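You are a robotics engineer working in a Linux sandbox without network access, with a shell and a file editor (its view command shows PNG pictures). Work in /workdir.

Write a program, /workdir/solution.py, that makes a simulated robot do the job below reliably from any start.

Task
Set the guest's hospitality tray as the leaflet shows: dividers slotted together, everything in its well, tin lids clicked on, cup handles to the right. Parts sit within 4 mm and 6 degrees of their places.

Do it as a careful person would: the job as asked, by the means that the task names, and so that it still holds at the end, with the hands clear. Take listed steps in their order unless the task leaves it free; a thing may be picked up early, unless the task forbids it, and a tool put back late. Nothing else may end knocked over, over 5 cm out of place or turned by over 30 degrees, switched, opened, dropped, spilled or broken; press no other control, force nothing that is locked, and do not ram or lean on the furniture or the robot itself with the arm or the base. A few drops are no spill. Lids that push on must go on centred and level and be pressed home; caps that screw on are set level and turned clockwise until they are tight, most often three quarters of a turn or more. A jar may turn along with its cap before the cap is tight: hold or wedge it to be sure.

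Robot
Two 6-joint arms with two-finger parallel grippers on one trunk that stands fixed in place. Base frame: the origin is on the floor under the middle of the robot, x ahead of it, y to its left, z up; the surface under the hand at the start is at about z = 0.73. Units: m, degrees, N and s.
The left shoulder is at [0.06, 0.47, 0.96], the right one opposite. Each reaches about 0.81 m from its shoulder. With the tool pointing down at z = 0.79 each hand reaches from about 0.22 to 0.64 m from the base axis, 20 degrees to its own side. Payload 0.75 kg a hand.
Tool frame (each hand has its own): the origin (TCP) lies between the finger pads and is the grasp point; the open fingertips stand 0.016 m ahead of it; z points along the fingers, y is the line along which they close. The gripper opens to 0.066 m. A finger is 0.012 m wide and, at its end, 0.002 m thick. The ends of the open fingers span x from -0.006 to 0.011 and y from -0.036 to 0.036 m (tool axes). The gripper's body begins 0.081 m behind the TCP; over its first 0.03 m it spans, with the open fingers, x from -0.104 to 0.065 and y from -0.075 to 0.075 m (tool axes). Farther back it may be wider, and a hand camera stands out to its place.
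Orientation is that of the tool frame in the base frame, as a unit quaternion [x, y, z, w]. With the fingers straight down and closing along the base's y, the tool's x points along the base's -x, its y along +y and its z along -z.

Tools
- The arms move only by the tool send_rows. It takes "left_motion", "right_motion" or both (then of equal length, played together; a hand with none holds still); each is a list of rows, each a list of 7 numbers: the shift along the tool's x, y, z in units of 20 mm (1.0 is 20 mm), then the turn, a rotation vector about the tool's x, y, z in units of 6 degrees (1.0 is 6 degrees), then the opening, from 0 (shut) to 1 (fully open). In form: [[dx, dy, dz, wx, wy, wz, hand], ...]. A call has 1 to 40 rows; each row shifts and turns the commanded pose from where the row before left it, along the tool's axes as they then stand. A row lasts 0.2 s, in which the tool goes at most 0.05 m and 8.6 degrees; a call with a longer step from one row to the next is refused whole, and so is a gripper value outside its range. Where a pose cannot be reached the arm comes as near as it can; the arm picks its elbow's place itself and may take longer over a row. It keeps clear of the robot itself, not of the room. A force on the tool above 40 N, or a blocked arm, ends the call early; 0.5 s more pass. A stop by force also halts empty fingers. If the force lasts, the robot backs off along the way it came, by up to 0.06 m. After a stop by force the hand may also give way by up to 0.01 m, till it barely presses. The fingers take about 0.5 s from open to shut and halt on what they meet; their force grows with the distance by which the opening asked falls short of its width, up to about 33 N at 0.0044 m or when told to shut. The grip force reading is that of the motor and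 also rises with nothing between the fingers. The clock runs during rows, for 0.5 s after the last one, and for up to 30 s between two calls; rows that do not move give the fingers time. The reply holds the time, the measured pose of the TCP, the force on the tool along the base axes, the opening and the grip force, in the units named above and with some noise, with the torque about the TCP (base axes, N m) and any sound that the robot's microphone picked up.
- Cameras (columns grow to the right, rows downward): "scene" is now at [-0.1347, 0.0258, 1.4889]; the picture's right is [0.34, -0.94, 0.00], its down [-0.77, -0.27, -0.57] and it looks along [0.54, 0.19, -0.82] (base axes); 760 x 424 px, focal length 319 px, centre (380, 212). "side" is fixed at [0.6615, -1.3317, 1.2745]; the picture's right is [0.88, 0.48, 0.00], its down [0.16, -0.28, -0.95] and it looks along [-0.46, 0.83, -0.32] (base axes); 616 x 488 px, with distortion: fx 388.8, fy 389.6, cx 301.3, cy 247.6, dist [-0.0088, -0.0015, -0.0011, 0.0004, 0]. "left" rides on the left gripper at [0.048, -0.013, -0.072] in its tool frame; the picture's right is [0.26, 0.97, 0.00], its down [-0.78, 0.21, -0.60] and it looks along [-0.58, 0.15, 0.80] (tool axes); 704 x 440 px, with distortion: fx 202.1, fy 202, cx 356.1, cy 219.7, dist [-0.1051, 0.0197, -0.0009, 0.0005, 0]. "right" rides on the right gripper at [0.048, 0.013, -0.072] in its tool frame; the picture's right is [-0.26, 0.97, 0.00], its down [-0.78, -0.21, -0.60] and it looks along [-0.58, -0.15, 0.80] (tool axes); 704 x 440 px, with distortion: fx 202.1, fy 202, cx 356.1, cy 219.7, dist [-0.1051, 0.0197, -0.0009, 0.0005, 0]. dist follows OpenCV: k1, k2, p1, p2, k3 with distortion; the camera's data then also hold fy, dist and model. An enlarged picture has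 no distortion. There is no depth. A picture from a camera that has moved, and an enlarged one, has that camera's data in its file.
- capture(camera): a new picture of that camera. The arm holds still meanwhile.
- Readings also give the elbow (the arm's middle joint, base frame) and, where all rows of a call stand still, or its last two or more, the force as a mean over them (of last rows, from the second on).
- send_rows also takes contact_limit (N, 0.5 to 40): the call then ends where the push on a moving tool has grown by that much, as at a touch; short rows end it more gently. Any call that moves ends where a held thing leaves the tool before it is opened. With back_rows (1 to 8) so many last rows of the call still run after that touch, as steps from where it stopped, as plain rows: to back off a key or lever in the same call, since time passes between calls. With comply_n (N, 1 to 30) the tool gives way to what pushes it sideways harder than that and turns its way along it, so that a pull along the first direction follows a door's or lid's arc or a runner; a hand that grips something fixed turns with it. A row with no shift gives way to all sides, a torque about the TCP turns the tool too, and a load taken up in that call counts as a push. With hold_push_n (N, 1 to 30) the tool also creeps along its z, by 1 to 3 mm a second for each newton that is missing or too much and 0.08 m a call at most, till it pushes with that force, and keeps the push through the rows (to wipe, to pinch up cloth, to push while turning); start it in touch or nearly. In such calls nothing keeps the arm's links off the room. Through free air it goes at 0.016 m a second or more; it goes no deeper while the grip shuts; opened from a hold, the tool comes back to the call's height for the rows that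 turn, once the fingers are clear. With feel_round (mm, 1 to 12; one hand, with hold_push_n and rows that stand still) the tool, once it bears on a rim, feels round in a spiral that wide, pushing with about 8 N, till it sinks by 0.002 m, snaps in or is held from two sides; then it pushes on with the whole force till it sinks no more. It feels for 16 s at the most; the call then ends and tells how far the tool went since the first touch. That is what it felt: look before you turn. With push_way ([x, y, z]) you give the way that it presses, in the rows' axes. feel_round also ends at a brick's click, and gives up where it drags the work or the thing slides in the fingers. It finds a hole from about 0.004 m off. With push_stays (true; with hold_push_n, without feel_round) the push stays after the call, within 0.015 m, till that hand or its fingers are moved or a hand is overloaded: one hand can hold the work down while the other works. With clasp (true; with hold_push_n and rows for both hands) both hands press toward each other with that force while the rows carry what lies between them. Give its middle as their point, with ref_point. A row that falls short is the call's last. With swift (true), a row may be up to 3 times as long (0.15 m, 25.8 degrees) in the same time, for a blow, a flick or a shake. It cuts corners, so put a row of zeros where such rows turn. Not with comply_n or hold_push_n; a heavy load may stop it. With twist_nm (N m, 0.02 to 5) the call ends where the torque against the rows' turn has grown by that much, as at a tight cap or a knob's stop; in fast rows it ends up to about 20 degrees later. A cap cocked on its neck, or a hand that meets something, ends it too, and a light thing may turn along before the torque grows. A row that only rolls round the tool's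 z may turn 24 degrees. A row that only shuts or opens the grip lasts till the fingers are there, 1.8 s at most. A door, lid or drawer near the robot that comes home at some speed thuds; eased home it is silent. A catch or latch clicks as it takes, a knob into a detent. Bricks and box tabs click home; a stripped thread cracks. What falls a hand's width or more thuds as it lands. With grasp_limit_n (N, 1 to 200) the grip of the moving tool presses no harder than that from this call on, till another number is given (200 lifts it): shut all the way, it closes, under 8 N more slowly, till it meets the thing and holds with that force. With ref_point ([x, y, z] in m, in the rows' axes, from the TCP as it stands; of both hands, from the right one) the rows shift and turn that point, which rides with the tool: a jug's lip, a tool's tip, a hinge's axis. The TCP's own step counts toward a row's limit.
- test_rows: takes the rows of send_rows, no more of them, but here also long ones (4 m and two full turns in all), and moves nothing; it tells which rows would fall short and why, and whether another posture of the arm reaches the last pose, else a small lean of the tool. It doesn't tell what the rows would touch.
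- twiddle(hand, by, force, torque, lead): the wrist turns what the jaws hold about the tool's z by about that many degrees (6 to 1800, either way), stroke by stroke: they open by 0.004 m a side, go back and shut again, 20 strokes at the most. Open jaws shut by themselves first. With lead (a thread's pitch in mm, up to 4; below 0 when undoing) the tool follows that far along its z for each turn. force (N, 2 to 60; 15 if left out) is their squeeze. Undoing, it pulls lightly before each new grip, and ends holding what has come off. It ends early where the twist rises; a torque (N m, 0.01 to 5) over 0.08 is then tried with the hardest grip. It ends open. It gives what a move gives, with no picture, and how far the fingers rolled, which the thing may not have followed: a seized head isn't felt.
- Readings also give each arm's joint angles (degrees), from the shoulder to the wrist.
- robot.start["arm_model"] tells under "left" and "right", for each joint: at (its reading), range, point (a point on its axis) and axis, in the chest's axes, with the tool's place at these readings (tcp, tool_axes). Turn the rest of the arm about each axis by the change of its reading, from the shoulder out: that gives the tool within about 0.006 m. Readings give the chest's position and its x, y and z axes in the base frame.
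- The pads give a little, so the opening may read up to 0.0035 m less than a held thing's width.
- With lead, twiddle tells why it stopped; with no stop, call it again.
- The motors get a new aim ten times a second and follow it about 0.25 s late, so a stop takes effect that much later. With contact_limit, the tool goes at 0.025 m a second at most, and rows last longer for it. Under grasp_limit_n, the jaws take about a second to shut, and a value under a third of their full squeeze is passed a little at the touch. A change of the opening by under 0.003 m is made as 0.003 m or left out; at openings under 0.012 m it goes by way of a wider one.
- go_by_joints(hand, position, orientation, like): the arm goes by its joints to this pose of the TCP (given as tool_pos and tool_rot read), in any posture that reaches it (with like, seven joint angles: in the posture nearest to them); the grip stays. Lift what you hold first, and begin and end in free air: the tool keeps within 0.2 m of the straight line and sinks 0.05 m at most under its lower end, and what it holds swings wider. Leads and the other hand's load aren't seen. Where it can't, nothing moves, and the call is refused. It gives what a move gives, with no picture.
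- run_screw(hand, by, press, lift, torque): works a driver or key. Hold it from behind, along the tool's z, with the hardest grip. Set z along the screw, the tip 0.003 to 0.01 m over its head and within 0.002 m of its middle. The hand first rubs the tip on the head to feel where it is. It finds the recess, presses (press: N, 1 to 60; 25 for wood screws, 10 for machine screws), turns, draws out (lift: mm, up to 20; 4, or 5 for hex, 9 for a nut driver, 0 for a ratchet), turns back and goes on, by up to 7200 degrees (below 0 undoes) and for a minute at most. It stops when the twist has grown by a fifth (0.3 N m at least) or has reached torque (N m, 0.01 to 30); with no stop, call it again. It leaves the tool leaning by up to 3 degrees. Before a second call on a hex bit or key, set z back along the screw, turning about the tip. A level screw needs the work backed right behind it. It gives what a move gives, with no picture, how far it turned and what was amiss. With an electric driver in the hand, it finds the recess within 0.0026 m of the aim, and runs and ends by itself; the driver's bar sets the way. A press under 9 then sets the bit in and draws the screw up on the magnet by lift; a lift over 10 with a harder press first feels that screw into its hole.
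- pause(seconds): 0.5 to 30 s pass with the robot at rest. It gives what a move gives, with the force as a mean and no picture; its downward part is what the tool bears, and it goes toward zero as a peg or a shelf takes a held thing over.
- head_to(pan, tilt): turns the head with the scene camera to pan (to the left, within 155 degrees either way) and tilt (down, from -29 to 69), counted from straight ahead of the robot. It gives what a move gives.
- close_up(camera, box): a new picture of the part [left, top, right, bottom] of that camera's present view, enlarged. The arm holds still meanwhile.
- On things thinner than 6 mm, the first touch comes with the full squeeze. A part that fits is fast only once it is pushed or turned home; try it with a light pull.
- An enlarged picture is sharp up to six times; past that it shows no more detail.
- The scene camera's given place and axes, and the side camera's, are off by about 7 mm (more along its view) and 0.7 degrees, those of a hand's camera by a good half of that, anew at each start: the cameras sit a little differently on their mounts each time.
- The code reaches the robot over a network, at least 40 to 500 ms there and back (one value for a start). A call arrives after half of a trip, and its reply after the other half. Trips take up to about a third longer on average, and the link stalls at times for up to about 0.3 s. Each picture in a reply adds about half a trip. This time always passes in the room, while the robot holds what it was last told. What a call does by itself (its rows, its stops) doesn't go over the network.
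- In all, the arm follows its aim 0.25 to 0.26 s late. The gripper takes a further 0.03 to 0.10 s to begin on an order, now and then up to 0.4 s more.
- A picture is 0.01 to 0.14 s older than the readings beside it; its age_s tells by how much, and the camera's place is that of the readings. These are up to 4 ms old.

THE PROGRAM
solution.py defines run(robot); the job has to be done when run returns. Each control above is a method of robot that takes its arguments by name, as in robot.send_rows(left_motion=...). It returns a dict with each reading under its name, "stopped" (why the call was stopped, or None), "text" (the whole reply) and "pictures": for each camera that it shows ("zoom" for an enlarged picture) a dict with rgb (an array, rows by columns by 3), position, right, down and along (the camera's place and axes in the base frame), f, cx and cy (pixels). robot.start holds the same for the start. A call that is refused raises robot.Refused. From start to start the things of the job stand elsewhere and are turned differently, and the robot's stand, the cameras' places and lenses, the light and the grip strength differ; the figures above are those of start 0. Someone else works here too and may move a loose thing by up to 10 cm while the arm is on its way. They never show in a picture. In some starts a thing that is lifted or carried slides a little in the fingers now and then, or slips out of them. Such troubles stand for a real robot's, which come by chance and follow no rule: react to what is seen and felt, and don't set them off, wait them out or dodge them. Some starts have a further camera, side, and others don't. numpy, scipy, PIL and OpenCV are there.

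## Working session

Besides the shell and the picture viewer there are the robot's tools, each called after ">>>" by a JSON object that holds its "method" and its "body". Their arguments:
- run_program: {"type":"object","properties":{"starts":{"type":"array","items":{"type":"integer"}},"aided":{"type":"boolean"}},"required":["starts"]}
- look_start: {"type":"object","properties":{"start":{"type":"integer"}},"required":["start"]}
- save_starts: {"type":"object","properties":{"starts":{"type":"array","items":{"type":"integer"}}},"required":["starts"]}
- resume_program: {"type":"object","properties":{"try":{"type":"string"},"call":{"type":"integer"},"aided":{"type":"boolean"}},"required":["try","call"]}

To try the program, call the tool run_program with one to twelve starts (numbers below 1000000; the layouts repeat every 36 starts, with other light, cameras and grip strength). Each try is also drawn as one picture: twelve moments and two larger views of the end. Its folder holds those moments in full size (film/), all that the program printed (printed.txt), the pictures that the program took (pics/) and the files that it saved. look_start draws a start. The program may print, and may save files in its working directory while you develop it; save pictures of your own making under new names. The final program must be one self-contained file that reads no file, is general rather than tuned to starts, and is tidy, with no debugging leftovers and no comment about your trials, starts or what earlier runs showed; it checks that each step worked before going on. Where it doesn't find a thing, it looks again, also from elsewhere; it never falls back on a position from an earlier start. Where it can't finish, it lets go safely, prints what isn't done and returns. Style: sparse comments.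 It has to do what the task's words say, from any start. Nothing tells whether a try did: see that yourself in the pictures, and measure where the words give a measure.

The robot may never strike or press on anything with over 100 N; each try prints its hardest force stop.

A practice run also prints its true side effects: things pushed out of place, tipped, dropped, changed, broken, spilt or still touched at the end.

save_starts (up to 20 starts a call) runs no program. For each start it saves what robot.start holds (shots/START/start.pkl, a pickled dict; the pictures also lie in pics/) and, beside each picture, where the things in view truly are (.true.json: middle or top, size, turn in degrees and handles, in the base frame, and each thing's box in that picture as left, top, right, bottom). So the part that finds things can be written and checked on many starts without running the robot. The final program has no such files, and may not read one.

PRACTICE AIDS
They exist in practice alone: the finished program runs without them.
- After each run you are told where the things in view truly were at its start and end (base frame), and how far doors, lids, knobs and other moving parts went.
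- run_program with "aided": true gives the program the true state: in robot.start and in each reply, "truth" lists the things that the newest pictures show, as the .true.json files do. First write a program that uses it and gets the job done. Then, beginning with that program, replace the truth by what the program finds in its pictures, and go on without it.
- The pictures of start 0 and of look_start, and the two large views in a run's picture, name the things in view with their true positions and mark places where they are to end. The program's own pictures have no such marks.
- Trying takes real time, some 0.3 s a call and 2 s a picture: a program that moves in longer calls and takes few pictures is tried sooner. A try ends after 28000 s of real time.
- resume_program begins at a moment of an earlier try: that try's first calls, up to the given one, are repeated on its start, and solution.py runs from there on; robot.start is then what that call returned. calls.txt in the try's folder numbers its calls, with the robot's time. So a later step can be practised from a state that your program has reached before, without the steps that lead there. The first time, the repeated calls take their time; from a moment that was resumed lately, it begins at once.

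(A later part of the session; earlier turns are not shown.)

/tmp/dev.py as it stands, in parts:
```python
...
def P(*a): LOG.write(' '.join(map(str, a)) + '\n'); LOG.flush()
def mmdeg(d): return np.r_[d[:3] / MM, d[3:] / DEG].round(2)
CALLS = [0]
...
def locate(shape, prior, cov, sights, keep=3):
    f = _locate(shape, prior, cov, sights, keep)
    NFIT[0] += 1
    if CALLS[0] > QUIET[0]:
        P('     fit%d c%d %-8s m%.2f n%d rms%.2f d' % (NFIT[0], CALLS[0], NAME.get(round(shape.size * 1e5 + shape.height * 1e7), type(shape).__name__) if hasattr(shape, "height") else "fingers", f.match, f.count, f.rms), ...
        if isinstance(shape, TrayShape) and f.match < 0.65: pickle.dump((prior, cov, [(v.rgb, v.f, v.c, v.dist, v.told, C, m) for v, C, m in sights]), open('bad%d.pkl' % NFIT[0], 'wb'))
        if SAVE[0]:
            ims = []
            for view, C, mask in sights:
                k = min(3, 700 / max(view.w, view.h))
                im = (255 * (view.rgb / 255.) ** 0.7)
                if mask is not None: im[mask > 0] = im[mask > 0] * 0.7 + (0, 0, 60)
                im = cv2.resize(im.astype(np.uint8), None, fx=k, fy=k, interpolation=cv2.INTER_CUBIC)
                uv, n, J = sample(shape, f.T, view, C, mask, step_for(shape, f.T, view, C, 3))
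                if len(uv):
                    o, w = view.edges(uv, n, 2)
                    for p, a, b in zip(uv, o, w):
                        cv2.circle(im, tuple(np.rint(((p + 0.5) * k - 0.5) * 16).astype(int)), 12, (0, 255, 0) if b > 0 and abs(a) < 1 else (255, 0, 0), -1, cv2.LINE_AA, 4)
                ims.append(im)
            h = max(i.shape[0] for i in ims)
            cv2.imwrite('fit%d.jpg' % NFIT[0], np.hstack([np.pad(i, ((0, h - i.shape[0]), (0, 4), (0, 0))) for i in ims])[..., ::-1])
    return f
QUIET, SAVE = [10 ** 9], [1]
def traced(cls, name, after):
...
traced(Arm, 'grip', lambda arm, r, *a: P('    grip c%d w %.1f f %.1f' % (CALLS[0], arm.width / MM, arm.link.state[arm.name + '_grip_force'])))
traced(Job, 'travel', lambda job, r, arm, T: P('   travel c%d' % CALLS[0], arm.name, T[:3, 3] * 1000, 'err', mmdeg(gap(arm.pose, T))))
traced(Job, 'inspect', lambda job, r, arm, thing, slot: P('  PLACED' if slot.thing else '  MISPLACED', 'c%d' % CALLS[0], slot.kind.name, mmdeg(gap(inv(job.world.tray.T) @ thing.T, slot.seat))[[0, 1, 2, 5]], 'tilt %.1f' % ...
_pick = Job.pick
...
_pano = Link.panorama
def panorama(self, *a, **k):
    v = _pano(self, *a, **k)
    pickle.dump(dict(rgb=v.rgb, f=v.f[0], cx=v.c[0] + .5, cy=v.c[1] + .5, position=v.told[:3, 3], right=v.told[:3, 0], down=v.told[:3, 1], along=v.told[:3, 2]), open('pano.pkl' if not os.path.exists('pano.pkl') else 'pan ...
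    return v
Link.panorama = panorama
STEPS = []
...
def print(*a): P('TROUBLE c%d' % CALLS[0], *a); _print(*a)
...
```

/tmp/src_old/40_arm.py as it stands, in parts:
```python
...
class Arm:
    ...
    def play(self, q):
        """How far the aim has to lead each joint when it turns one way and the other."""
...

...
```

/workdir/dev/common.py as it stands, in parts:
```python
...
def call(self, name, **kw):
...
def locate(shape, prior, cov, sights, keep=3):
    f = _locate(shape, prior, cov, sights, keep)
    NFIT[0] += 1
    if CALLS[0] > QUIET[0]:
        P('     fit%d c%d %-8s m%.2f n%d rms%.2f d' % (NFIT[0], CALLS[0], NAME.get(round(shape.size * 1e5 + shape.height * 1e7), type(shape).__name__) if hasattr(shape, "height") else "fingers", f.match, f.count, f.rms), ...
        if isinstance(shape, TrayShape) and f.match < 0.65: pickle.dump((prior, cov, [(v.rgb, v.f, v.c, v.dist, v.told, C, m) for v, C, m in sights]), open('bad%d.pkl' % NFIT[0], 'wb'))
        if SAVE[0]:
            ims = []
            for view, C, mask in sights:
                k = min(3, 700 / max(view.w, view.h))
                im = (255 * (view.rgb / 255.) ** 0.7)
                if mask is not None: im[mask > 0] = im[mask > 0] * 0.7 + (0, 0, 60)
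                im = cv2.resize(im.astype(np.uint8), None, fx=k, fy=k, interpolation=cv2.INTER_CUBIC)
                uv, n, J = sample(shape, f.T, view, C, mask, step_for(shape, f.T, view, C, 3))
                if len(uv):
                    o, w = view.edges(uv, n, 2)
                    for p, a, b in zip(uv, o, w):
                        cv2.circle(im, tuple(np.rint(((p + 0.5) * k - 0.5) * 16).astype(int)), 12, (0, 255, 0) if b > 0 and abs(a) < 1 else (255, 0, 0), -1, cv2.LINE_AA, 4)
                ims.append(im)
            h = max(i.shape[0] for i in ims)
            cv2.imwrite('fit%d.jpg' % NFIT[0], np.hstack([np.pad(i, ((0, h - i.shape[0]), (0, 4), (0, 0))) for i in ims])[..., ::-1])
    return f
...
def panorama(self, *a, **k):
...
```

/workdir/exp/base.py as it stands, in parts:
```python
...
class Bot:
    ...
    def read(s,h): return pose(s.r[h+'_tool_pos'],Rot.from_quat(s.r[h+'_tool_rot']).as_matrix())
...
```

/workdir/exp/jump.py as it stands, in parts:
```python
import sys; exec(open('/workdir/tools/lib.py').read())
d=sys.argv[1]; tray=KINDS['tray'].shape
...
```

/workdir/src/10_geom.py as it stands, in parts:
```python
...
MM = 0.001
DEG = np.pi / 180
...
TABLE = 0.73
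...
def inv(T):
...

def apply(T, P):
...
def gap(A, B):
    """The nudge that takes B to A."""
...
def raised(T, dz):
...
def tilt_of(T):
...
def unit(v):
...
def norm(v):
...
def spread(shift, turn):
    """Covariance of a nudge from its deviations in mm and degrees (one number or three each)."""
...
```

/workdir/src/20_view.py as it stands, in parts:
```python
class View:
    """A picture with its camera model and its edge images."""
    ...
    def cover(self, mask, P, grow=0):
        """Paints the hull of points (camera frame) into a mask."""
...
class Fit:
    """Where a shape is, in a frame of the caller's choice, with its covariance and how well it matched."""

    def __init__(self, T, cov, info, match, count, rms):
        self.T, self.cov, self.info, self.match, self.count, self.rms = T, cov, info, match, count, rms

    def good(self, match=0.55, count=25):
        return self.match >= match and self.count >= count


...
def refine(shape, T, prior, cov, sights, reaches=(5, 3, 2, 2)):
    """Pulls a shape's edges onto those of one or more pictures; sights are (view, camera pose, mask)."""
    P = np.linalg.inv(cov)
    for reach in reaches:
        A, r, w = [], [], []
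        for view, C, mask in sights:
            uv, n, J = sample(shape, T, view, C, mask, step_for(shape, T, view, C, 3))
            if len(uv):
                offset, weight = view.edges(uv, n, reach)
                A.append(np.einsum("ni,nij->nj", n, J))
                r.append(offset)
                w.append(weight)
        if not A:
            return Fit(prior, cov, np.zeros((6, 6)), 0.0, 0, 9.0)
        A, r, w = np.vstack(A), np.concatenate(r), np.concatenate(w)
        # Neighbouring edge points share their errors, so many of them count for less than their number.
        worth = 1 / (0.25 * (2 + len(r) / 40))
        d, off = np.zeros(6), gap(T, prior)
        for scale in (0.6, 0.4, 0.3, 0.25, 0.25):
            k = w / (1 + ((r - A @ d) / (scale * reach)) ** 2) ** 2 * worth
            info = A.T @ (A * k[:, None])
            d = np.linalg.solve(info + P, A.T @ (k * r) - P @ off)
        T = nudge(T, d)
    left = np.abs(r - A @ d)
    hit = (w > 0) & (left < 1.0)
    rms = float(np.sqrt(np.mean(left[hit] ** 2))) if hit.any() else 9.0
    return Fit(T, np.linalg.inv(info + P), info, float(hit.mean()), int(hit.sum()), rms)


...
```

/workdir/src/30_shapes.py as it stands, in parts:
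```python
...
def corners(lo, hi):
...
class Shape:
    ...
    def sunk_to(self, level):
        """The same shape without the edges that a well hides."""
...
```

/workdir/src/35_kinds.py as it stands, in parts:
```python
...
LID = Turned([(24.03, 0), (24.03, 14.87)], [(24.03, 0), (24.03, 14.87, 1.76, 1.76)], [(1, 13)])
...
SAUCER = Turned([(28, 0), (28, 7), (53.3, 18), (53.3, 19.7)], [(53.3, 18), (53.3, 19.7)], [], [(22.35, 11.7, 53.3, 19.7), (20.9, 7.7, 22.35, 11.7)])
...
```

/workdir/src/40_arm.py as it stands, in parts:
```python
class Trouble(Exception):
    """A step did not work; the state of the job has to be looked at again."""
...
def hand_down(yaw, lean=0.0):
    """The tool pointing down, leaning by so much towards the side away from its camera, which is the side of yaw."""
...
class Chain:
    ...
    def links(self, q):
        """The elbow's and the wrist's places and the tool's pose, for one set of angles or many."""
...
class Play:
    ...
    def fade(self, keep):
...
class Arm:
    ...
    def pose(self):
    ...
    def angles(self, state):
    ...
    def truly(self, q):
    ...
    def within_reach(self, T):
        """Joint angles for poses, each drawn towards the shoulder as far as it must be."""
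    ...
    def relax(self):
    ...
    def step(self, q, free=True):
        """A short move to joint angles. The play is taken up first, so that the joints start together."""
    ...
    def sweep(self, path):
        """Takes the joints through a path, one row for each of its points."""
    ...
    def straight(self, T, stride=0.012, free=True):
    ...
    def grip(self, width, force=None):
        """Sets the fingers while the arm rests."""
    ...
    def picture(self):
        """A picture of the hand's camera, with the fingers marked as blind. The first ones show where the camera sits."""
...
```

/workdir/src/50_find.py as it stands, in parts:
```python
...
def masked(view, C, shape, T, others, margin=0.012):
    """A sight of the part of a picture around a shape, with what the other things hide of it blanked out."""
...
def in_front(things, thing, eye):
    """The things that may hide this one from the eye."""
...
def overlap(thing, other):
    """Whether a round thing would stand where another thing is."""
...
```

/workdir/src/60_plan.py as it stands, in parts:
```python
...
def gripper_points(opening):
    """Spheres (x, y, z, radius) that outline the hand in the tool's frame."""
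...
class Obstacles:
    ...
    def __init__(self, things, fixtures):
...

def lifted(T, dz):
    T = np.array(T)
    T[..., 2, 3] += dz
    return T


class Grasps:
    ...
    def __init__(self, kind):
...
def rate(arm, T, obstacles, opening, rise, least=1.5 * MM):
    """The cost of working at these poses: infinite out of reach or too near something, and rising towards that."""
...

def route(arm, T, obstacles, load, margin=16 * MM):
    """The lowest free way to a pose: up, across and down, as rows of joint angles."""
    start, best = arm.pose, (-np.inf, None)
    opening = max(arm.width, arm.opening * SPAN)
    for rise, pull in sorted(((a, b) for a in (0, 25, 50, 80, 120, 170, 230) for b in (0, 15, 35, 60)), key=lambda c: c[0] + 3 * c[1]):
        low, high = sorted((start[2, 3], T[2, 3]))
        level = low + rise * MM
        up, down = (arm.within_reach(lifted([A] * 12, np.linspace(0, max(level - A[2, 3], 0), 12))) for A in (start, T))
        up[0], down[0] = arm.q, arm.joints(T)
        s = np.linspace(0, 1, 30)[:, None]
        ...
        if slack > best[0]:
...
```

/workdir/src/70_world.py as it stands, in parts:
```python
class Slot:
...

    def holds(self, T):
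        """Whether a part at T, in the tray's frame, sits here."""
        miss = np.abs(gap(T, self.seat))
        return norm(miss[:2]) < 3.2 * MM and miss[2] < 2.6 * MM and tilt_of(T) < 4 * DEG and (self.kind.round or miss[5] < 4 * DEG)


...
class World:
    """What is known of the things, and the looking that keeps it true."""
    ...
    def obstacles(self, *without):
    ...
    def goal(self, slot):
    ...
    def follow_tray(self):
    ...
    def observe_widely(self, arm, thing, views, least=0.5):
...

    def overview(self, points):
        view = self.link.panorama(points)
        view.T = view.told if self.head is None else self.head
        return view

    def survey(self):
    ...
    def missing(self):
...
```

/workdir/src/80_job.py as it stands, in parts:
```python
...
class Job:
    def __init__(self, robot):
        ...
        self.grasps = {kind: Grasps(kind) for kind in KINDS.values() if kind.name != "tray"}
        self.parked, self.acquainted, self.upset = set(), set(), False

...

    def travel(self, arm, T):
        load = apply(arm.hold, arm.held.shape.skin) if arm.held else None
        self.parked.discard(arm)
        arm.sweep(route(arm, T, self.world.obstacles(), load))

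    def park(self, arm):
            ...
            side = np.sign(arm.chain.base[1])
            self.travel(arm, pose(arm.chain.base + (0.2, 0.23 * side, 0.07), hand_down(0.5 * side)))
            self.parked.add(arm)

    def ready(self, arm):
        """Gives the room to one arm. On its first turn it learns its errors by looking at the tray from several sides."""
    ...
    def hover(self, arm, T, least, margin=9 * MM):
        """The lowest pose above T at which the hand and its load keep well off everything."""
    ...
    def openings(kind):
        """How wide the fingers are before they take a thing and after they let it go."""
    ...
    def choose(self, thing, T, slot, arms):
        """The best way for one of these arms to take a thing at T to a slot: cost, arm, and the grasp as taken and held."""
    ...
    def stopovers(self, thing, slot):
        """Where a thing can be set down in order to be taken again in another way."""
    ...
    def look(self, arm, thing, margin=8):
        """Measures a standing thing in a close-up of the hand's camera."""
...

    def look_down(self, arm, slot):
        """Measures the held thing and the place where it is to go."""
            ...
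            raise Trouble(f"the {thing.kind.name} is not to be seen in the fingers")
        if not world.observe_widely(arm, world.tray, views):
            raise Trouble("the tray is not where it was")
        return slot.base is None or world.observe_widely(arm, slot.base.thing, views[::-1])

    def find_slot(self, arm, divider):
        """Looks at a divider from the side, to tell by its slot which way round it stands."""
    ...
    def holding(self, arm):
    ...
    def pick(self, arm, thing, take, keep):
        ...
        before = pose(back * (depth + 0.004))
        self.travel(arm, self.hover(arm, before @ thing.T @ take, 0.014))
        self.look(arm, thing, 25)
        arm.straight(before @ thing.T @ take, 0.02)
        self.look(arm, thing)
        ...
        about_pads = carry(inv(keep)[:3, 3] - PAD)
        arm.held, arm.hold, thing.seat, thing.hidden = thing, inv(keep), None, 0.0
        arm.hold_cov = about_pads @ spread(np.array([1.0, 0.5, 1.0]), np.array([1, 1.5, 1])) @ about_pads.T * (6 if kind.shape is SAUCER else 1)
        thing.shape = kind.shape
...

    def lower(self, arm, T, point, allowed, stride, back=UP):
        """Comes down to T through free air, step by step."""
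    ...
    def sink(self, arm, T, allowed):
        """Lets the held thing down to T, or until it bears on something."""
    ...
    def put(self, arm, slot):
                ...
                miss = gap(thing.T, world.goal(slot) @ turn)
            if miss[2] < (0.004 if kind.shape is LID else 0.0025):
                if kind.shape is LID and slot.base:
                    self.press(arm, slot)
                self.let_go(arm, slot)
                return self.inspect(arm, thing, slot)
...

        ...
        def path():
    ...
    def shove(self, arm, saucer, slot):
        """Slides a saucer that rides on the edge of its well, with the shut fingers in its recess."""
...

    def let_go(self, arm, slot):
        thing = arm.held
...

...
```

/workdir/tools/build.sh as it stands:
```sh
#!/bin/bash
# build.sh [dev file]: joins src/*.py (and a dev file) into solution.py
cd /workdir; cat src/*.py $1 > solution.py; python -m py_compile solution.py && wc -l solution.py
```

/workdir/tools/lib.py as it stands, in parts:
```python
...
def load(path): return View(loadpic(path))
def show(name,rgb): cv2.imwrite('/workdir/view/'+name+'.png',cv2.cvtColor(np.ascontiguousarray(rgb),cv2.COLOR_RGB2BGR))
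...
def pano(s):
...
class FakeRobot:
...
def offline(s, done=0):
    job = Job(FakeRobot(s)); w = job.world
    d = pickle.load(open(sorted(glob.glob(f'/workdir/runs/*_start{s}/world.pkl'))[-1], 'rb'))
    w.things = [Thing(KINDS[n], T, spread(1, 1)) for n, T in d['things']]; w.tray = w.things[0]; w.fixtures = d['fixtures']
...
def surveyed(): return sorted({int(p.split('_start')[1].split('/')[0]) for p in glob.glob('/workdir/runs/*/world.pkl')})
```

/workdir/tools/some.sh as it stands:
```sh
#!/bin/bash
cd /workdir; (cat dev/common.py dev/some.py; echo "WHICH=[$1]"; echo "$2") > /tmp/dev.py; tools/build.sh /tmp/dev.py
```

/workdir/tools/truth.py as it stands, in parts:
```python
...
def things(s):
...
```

```bash
cd /workdir && cat > exp/present.py <<'E'
exec(open('/workdir/tools/lib.py').read())
import time, collections
rng=np.random.default_rng(0)
res=collections.defaultdict(lambda:[[],[],[]])
t0=time.time()
for s in surveyed():
    d=sorted(glob.glob(f'/workdir/runs/*_start{s}/world.pkl'))[-1]; W=pickle.load(open(d,'rb'))
    if 'head' not in W: continue
    job=offline(s); w=job.world
    v=load(sorted(glob.glob(d.replace('world.pkl','pics/*_scene.png')))[-1]); v.T=W['head']
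    cov=spread(np.array([1.5,1.5,0.7]),np.array([.3,.3,1]))
    for t in w.things[1:]:
        for k in range(4):
            T0=t.T
            if k:
                for _ in range(50):
                    a=rng.random()*6.28; t.T=pose(rng.uniform(0.025,0.1)*np.array([np.cos(a),np.sin(a),0]))@T0
                    if not any(overlap(t,o) for o in w.things if o is not t) or isinstance(t.shape,Divider): break
            sight=masked(v,v.T,t.shape,t.T,in_front(w.things,t,v.T[:3,3]))
            f=refine(t.shape,t.T,t.T,cov,[sight],(2,2))
            res[t.kind.name][min(k,1)].append(f.match)
            if not k: res[t.kind.name][2].append(f.count/max(f.match,1e-3))
            t.T=T0
for n,(a,b,c) in res.items(): print('%-15s'%n,'present',np.percentile(a,(0,10,50)).round(2),'absent',np.percentile(b,(50,90,100)).round(2),'samples',np.percentile(c,(0,50)).round())
print(time.time()-t0)
E
python exp/present.py
```

```text
red lid         present [0.83 0.88 0.96] absent [0.09 0.18 0.42] samples [20. 24.]
sugar bowl      present [0.62 0.68 0.79] absent [0.1  0.23 0.44] samples [24. 46.]
green lid       present [0.91 0.91 0.94] absent [0.06 0.18 0.27] samples [22. 24.]
saucer          present [0.62 0.75 0.87] absent [0.1  0.22 0.31] samples [59. 68.]
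cup             present [0.61 0.65 0.74] absent [0.13 0.26 0.36] samples [37. 44.]
mild capsule    present [0.38 0.47 0.54] absent [0.11 0.24 0.33] samples [54. 64.]
strong capsule  present [0.59 0.61 0.64] absent [0.09 0.21 0.45] samples [62. 63.]
red tin         present [0.79 0.84 0.88] absent [0.12 0.32 0.39] samples [52. 55.]
milk            present [0.5  0.51 0.56] absent [0.11 0.2  0.31] samples [59. 63.]
green tin       present [0.85 0.86 0.91] absent [0.11 0.2  0.25] samples [50. 53.]
sugar lid       present [0.71 0.82 0.83] absent [0.1  0.18 0.22] samples [31. 38.]
bottle          present [0.63 0.69 0.77] absent [0.13 0.26 0.43] samples [33. 67.]
long divider    present [0.51 0.57 0.62] absent [0.4  0.46 0.58] samples [116. 123.]
short divider   present [0.55 0.59 0.64] absent [0.15 0.45 0.69] samples [92. 98.]
3.3765318393707275
```

```bash
cd /workdir && python - <<'E'
def sub(f,a,b):
    s=open(f).read(); assert s.count(a)==1,(f,a,s.count(a)); open(f,'w').write(s.replace(a,b))
sub('src/20_view.py','''    def __init__(self, T, cov, info, match, count, rms):
        self.T, self.cov, self.info, self.match, self.count, self.rms = T, cov, info, match, count, rms

    def good(self, match=0.55, count=25):
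        return self.match >= match and self.count >= count
''','''    def __init__(self, T, cov, hits):
        self.T, self.cov, self.shown, self.count = T, cov, len(hits), int(np.sum(hits))
        self.match = self.count / max(self.shown, 1)

    def good(self, match=0.55, count=25):
        return self.match >= match and self.count >= count
''')
sub('src/20_view.py','return Fit(prior, cov, np.zeros((6, 6)), 0.0, 0, 9.0)','return Fit(prior, cov, [])')
sub('src/20_view.py','''    left = np.abs(r - A @ d)
    hit = (w > 0) & (left < 1.0)
    rms = float(np.sqrt(np.mean(left[hit] ** 2))) if hit.any() else 9.0
    return Fit(T, np.linalg.inv(info + P), info, float(hit.mean()), int(hit.sum()), rms)
''','''    return Fit(T, np.linalg.inv(info + P), (w > 0) & (np.abs(r - A @ d) < 1.0))
''')
sub('dev/common.py',"m%.2f n%d rms%.2f d'","m%.2f n%d d'")
sub('dev/common.py',"f.match, f.count, f.rms)","f.match, f.count)")

sub('src/60_plan.py','''def route(arm, T, obstacles, load, margin=16 * MM):
    """The lowest free way to a pose: up, across and down, as rows of joint angles."""''','''def route(arm, T, obstacles, load, floor=0.0, margin=16 * MM):
    """The lowest free way to a pose: up, across (at the height `floor` or above) and down, as rows of joint angles."""''')
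sub('src/60_plan.py','''        low, high = sorted((start[2, 3], T[2, 3]))
        level = low + rise * MM
''','''        level = max(min(start[2, 3], T[2, 3]), floor) + rise * MM
''')
sub('src/60_plan.py','''def lifted(T, dz):''','''def arm_hulls(arm):
    """Sets of points whose hulls together hold the arm."""
    elbow, _, _ = arm.chain.links(arm.q)
    T, ball = arm.pose, unit(np.vstack([corners((-1, -1, -1), (1, 1, 1)), np.eye(3), -np.eye(3)]))
    joints = [arm.chain.base + 0.075 * ball, elbow + 0.07 * ball, apply(T, (0, 0, -arm.chain.hand)) + 0.06 * ball]
    hand = gripper_points(arm.width)
    hand = apply(T, (hand[:, None, :3] + (hand[:, None, 3:] + 0.012) * ball).reshape(-1, 3))
    return [np.vstack(pair) for pair in zip(joints, joints[1:] + [hand])]


def lifted(T, dz):''')

sub('src/70_world.py','''    def overview(self, points):
        view = self.link.panorama(points)
        view.T = view.told if self.head is None else self.head
        return view
''','''    def overview(self, view):
        """A picture of the head's camera, with the arms marked as blind."""
        view.T = view.told if self.head is None else self.head
        for arm in self.link.arms:
            for hull in arm_hulls(arm):
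                view.cover(view.blind, apply(inv(view.T), hull))
        return view

    def loose(self):
        held = [arm.held for arm in self.link.arms]
        return [t for t in self.things if t is not self.tray and t.seat is None and t not in held]

    def check(self, view, thing, cov):
        """Fits a thing where it is thought to be."""
        sight = masked(view, view.T, thing.shape, thing.T, in_front(self.things, thing, view.T[:3, 3]))
        return refine(thing.shape.sunk_to(thing.hidden), thing.T, thing.T, cov, [sight], (3, 2))

    def glance(self):
        """Makes sure that the loose things in the head's view still stand where they were."""
        view = self.overview(View(self.link.call("capture", camera="scene")["pictures"]["scene"]))
        for thing in self.loose():
            if thing.kind.ring and not thing.faint:
                fit = self.check(view, thing, spread(np.array([1.5, 1.5, 0.7]), np.array([0.3, 0.3, 1])))
                if fit.shown >= 18 and fit.match < (0.45 if thing.shape.height > 0.04 else 0.3):
                    self.doubted = thing
                    raise Trouble(f"the {thing.kind.name} has been moved")
''')
E
grep -n "def overview" -B2 -A60 src/70_world.py | sed -n 30,70p
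```

```text
132-    def survey(self):
133-        """Finds the tray and the loose things with the head's camera. The arms have to be out of the way."""
134-        (x0, y0), (x1, y1) = AREA
135-        view = self.overview(np.array([(x, y, z) for y in (y0, y1) for x, z in ((x0 + 0.03, TABLE), (x1, TABLE + 0.15))]))
136-        fit = find_tray(view, self.things)
137-        if fit is None or not fit.good(0.5, 300):
138-            raise Trouble("the tray is not to be seen")
139-        if self.head is None:
140-            # The tray lies level on the table, which tells how the camera truly sits.
141-            level = pose(view.T[:3, 3], flat(0, 0, 0, yaw_of(fit.T))[:3, :3] @ fit.T[:3, :3].T) @ pose(-view.T[:3, 3])
142-            level = raised(level, TABLE - (level @ fit.T)[2, 3])
143-            self.head = view.T = level @ view.T
144-            fit.T = level @ fit.T
145-            self.tray = Thing(KINDS["tray"], fit.T, None)
146-        self.tray.T, self.tray.cov = flat(*fit.T[:2, 3], TABLE, yaw_of(fit.T)), spread(np.array([0.4, 0.4, 0.1]), np.array([0.03, 0.03, 0.08]))
147-        held = [arm.held for arm in self.link.arms]
148-        self.things = [self.tray] + [t for t in self.things if t.seat is not None or t in held]
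149-        self.follow_tray()
150-        if "leaflet" not in self.fixtures:
151-            T = find_leaflet(view)
152-            if T is not None:
153-                T = flat(*T[:2, 3], TABLE, yaw_of(T)) @ pose(R=rot((0, 24 * DEG, 0)))
154-                self.fixtures["leaflet"] = T, np.array([0, -Sheet.half, 0]), np.array([0.12, Sheet.half, Sheet.height])
155-        self.things += find_round(view, [kind for kind in self.missing() if kind.ring], self.things)
156-        for kind in self.missing():
157-            divider = kind.name in HOLDERS and find_divider(kind, view, self.things)
158-            if divider:
159-                self.things.append(divider)
160-                x, y, z = np.array(HOLDERS[kind.name]) * MM
161-                self.fixtures.setdefault(kind.name, (divider.T, np.array([-x / 2, -y / 2, -0.004]), np.array([x / 2, y / 2, z - 0.003])))
162-        return view
163-
164-    def missing(self):
165-        kinds = [slot.kind for slot in self.slots]
```

```bash
cd /workdir && python - <<'E'
def sub(f,a,b):
    s=open(f).read(); assert s.count(a)==1,(f,a,s.count(a)); open(f,'w').write(s.replace(a,b))
s=open('src/70_world.py').read()
a=s.index('    def check(self, view, thing, cov):'); b=s.index('    def survey(self):')
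s=s[:a]+'''    def check(self, view, thing, shift, turn=1, wide=False):
        """Fits a thing near where it is thought to be."""
        sight = masked(view, view.T, thing.shape, thing.T, in_front(self.things, thing, view.T[:3, 3]))
        shape, cov = thing.shape.sunk_to(thing.hidden), spread(np.array([shift, shift, shift / 2]), np.array([0.3, 0.3, turn]))
        return locate(shape, thing.T, cov, [sight]) if wide else refine(shape, thing.T, thing.T, cov, [sight], (3, 2))

    def glance(self, arm):
        """Makes sure that the loose things which the head and a hand see still stand where they were."""
        def gone(fit):
            return fit.shown >= 18 and fit.match < 0.42

        scene = View(self.link.call("capture", camera="scene")["pictures"]["scene"])
        for view, closer in ((self.overview(scene), lambda P: self.overview(self.link.panorama(P))), (arm.picture(), arm.enlarged)):
            for thing in self.loose():
                if thing.kind.ring and gone(self.check(view, thing, 2)) and gone(self.check(closer(apply(thing.T, thing.shape.skin)), thing, 3, 8, True)):
                    raise Trouble(f"the {thing.kind.name} has been moved")

'''+s[b:]
open('src/70_world.py','w').write(s)
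sub('src/70_world.py','''self.overview(np.array([(x, y, z) for y in (y0, y1) for x, z in ((x0 + 0.03, TABLE), (x1, TABLE + 0.15))]))''','''self.overview(self.link.panorama(np.array([(x, y, z) for y in (y0, y1) for x, z in ((x0 + 0.03, TABLE), (x1, TABLE + 0.15))])))''')
sub('src/70_world.py','''        self.follow_tray()
        if "leaflet"''','''        self.follow_tray()
        for slot in self.slots:
            if slot.thing and not any(top.base is slot and top.thing for top in self.slots):
                fit = self.check(view, slot.thing, 1.5, 6)
                if fit.shown >= 40 and not (fit.good(0.42) and slot.holds(inv(self.tray.T) @ fit.T, 1.2)):
                    slot.thing = None
        if "leaflet"''')
sub('src/70_world.py','''    def holds(self, T):
        """Whether a part at T, in the tray's frame, sits here."""
        miss = np.abs(gap(T, self.seat))
        return norm(miss[:2]) < 3.2 * MM and miss[2] < 2.6 * MM and tilt_of(T) < 4 * DEG and (self.kind.round or miss[5] < 4 * DEG)
''','''    def holds(self, T, slack=1.0):
        """Whether a part at T, in the tray's frame, sits here."""
        miss = np.abs(gap(T, self.seat)) / slack
        return norm(miss[:2]) < 3.2 * MM and miss[2] < 2.6 * MM and tilt_of(T) < 4 * DEG and (self.kind.round or miss[5] < 4 * DEG)
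''')

f='src/80_job.py'
sub(f,'''    def travel(self, arm, T):
        load = apply(arm.hold, arm.held.shape.skin) if arm.held else None
        self.parked.discard(arm)
        arm.sweep(route(arm, T, self.world.obstacles(), load))
''','''    def travel(self, arm, T, floor=0.0):
        load = apply(arm.hold, arm.held.shape.skin) if arm.held else None
        self.parked.discard(arm)
        arm.sweep(route(arm, T, self.world.obstacles(), load, floor))

    def approach(self, arm, T):
        """Takes the empty hand to T. Loose things may have been moved, so it passes over those near its way and looks first."""
        way = np.linspace(arm.pose[:2, 3], T[:2, 3], 20)
        tops = [t.T[2, 3] + t.shape.height for t in self.world.loose() if np.linalg.norm(way - t.T[:2, 3], axis=1).min() < 0.13 + t.shape.radius]
        floor = max(tops, default=0) + 0.03
        if floor > T[2, 3] + 0.005:
            self.travel(arm, arm.truly(arm.within_reach(raised(T, floor - T[2, 3])[None])[0]), floor)
            self.glance(arm)
        self.travel(arm, T)
''')
sub(f,'''    def look_down(self, arm, slot):''','''    def glance(self, arm):
        if self.attempt < 3:
            self.world.glance(arm)

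    def look_down(self, arm, slot):''')
sub(f,'''        if not world.observe_widely(arm, world.tray, views):
''','''        if not world.observe_widely(arm, world.tray, views) and slot.on_tray:
''')
sub(f,'''        self.travel(arm, self.hover(arm, before @ thing.T @ take, 0.014))
        self.look(arm, thing, 25)
''','''        self.approach(arm, self.hover(arm, before @ thing.T @ take, 0.014))
        self.look(arm, thing, 25)
        self.glance(arm)
''')
sub(f,'''        arm.held, arm.hold, thing.seat, thing.hidden = thing, inv(keep), None, 0.0
''','''        arm.held, arm.hold, thing.seat, thing.hidden, self.home = thing, inv(keep), None, 0.0, (thing.T, arm.pose)
''')
sub(f,'''            if miss[2] < (0.004 if kind.shape is LID else 0.0025):
''','''            if miss[2] < (0.004 if kind.shape is LID else max(0.0025, kind.round * slot.hides - 0.0015)):
''')
sub(f,'''self.parked, self.acquainted, self.upset = set(), set(), False''','''self.parked, self.acquainted, self.upset, self.attempt, self.home = set(), set(), True, 0, None''')
s=open(f).read()
a=s.index('    def let_go(self, arm, slot):')
s=s[:a]+'''    def let_go(self, arm, hidden):
        thing = arm.held
        thing.T = arm.pose @ arm.hold
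        arm.grip(self.openings(thing.kind)[1])
        arm.held, thing.cov, thing.hidden = None, spread(np.array([0.8, 0.8, 1]), np.array([1, 1, 0.5])), hidden
        arm.play.fade(0.5)

    def put_back(self, arm):
        """Sets the held thing down where it was taken."""
        thing, (place, taken) = arm.held, self.home
        poses = np.array([place @ inv(arm.hold), taken])
        costs = rate(arm, poses, self.world.obstacles(), self.openings(thing.kind)[1], 0.02)
        T = poses[int(not np.isfinite(costs[0]))]
        self.travel(arm, self.hover(arm, T, 0.025))
        self.lower(arm, raised(T, 0.01), arm.hold, (0.6, 0.4, 0.8, 1, 1, 1), 0.007)
        self.sink(arm, raised(T, -0.002), (0.6, 0.4, 0.8, 1, 1, 1))
        arm.relax()
        self.let_go(arm, 0.0)
        arm.straight(raised(arm.pose, 0.03), 0.016)

    def inspect(self, arm, thing, slot):
        """Lifts the empty hand off a thing and sees whether that sits in its slot."""
        world = self.world
        thing.seat = inv(world.tray.T) @ thing.T if slot.on_tray else None
        world.tray.cov = world.tray.cov + spread(np.array([0.4, 0.4, 0]), np.array([0, 0, 0.1]))
        arm.straight(raised(arm.pose, 0.03), 0.016)
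        self.judge(arm, thing, slot)

    def judge(self, arm, thing, slot):
        world = self.world
        world.observe_widely(arm, world.tray, [arm.picture()])
        try:
            self.look(arm, thing)
        except Trouble:
            world.things.remove(thing)
            raise
        if slot.holds(inv(world.tray.T) @ thing.T):
            slot.thing = thing

    # The whole job

    def nearer_arm(self, point):
        return min(self.link.arms, key=lambda arm: norm(point - arm.chain.base) + 0.1 * (arm in self.parked))

    def fill(self, slot):
        """Takes a thing to its slot, or to a stopover on its way there."""
        world, arms = self.world, self.link.arms
        for arm in arms:
            if arm.held:
                return self.put(arm, slot)
        things = [t for t in world.things if t.kind is slot.kind and all(s.thing is not t for s in world.slots)]
        if not things:
            raise Trouble(f"no {slot.kind.name} is to be seen")
        for thing in things:
            if thing.seat is not None and slot.holds(thing.seat):
                arm = self.nearer_arm(thing.middle)
                self.ready(arm)
                self.view(arm, thing.middle, np.arange(0, 360, 30) * DEG)
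                return self.judge(arm, thing, slot)
            if thing.shape is SAUCER and norm((thing.T - world.goal(slot))[:2, 3]) < 0.02:
                arm = self.nearer_arm(thing.middle)
                self.ready(arm)
                return self.shove(arm, thing, slot)
        if isinstance(slot.kind.shape, Divider) and things[0].seat is None:
            arm = self.nearer_arm(apply(things[0].T, (slot.kind.shape.slot * MM, 0, 0)))
            self.ready(arm)
            self.find_slot(arm, things[0])
        near = [t for t in things if t.seat is not None and norm((t.seat - slot.seat)[:2, 3]) < 0.03]
        way, thing = min(((self.choose(t, t.T, slot, arms), t) for t in near or things), key=lambda c: c[0][0])
        target = slot
        if way[0] > 14:
            for stop in self.stopovers(thing, slot):
                first, second = self.choose(thing, thing.T, stop, arms), self.choose(thing, world.goal(stop), slot, arms)
                if first[0] + second[0] + 4 < way[0]:
                    way, target = (first[0] + second[0] + 4, *first[1:]), stop
        if not np.isfinite(way[0]):
            raise Trouble(f"the {slot.kind.name} is out of reach")
        self.pick(way[1], thing, *way[2:])
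        self.put(way[1], target)

    def recover(self, unload=False):
        """Gets the hands clear and looks at everything anew."""
        for arm in self.link.arms:
            if arm.held and not self.holding(arm):
                self.world.things.remove(arm.held)
                arm.held = None
            if arm not in self.parked:
                if not arm.held:
                    arm.grip(arm.width + 0.006)
                arm.straight(raised(arm.pose, 0.04), 0.02, False)
            if arm.held and unload:
                self.put_back(arm)
            self.park(arm)
        if self.world.head is None:
            self.link.call("head_to", pan=0, tilt=52)
        self.world.survey()
        self.upset = False

    def attempted(self, step, *arguments):
        try:
            step(*arguments)
            return True
        except (Trouble, self.link.robot.Refused, np.linalg.LinAlgError) as trouble:
            print(f"Looking again: {trouble}.")
            self.upset = True
            return False

    def holder(self):
        return any(arm.held for arm in self.link.arms)

    def complete(self, slot, tries=8):
        for self.attempt in range(tries):
            if not self.upset or self.attempted(self.recover, self.attempt % 2 == 0):
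                if slot.thing is None and (slot.base is None or slot.base.thing):
                    self.attempted(self.fill, slot)
                if slot.thing or slot.base and not slot.base.thing:
                    return

    def work(self):
        slots = self.world.slots
        for _ in range(3):
            for slot in slots:
                if slot.thing is None:
                    self.complete(slot)
            if any(self.attempted(self.recover, True) for _ in range(3)) and all(slot.thing for slot in slots):
                break
        return [slot.kind.name for slot in slots if slot.thing is None]


def run(robot):
    undone = Job(robot).work()
    print("Not done: " + ", ".join(undone) if undone else "The tray is set.")
'''
s=s.replace('self.let_go(arm, slot)','self.let_go(arm, slot.hides)').replace('''    def holder(self):
        return any(arm.held for arm in self.link.arms)

''','')
open(f,'w').write(s)
E
cat > dev/full.py <<'E'
_run = run
traced(Job, 'recover', lambda job, r, *a: (QUIET.__setitem__(0, 0), P('SURVEY c%d missing' % CALLS[0], [k.name for k in job.world.missing()], 'open', [i for i, s in enumerate(job.world.slots) if not s.thing][:3])))
traced(Job, 'put_back', lambda job, r, *a: P('PUTBACK c%d' % CALLS[0]))
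_check = World.check
def check(w, view, thing, shift, turn=1, wide=False):
    f = _check(w, view, thing, shift, turn, wide)
    if wide or shift != 2 or f.shown >= 18 and f.match < 0.42: P('    check c%d' % CALLS[0], thing.kind.name, 'f%d' % view.f[0], 'm%.2f n%d' % (f.match, f.shown), mmdeg(gap(f.T, thing.T)))
    return f
World.check = check
def run(robot):
    t0 = time.time()
    try: _run(robot)
    except Exception: P(traceback.format_exc())
    P('END c%d real %.0f cpu %.0f' % (CALLS[0], time.time() - t0, time.process_time()))
    pickle.dump(STEPS, open('steps.pkl', 'wb'))
E
cat > tools/full.sh <<'E'
#!/bin/bash
cd /workdir; (cat dev/common.py dev/full.py; echo "$1") > /tmp/dev.py; tools/build.sh /tmp/dev.py
E
chmod +x tools/full.sh
python - <<'E'
def sub(f,a,b):
    s=open(f).read(); assert s.count(a)==1,(f,a,s.count(a)); open(f,'w').write(s.replace(a,b))
sub('/workdir/dev/common.py',"lambda job, r, arm, T: P('   travel","lambda job, r, arm, T, *a: P('   travel")
sub('/workdir/dev/common.py',"traced(Job, 'inspect',","traced(Job, 'judge',")
sub('/workdir/dev/common.py',"    if CALLS[0] > QUIET[0]:","    if CALLS[0] > QUIET[0] and not SURVEYING[0]:")
open('/workdir/dev/common.py','a').write('''SURVEYING = [0]
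_survey = World.survey
def survey(w):
    SURVEYING[0] = 1
    try: return _survey(w)
    finally:
        SURVEYING[0] = 0
        pickle.dump(dict(things=[(t.kind.name, t.T) for t in w.things], seats=[t.seat for t in w.things], fixtures=w.fixtures, head=w.head), open('world%d.pkl' % CALLS[0] if os.path.exists('world.pkl') else 'world.pkl', 'wb'))
World.survey = survey
''')
sub('/workdir/dev/common.py',"    v = _pano(self, *a, **k)\n","    v = _pano(self, *a, **k)\n    if not SURVEYING[0]: return v\n")
E
tools/full.sh
cat > exp/resurvey.py <<'E'
exec(open('/workdir/tools/lib.py').read())
import time
for s in map(int,sys.argv[1:]):
    job=Job(FakeRobot(s)); w=job.world; v=pano(s)
    job.link.panorama=lambda P:v
    for a in job.link.arms:
        side=np.sign(a.chain.base[1]); a.q=a.joints(pose(a.chain.base + (0.2, 0.23 * side, 0.07), hand_down(0.5 * side)))
    t0=time.time(); view=w.survey()
    print(s,[k.name for k in w.missing()],'blind %.2f'%view.blind.mean(),'t %.0f'%(time.time()-t0))
    im=view.rgb.copy(); im[view.blind>0]//=2; show('a',im[::2,::2])
E
python exp/resurvey.py 1 2 5 7 8 10 13 14 16 21 22 29
```

```text
2196 solution.py
1 [] blind 0.01 t 5
2 [] blind 0.01 t 5
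5 [] blind 0.01 t 5
7 [] blind 0.01 t 5
8 [] blind 0.01 t 5
10 [] blind 0.01 t 5
13 [] blind 0.01 t 5
14 [] blind 0.01 t 5
16 [] blind 0.01 t 5
21 [] blind 0.01 t 5
22 [] blind 0.01 t 5
29 [] blind 0.01 t 5
```

```bash
cd /workdir && python - <<'E'
def sub(f,a,b):
    s=open(f).read(); assert s.count(a)==1,(f,a,s.count(a)); open(f,'w').write(s.replace(a,b))
sub('src/80_job.py','''            self.travel(arm, pose(arm.chain.base + (0.2, 0.23 * side, 0.07), hand_down(0.5 * side)))
''','''            self.travel(arm, pose(arm.chain.base + (0.2, 0.23 * side, 0.07), hand_down(0.5 * side)), TABLE + 0.25)
''')
E
tools/full.sh
```

```text
2196 solution.py
```

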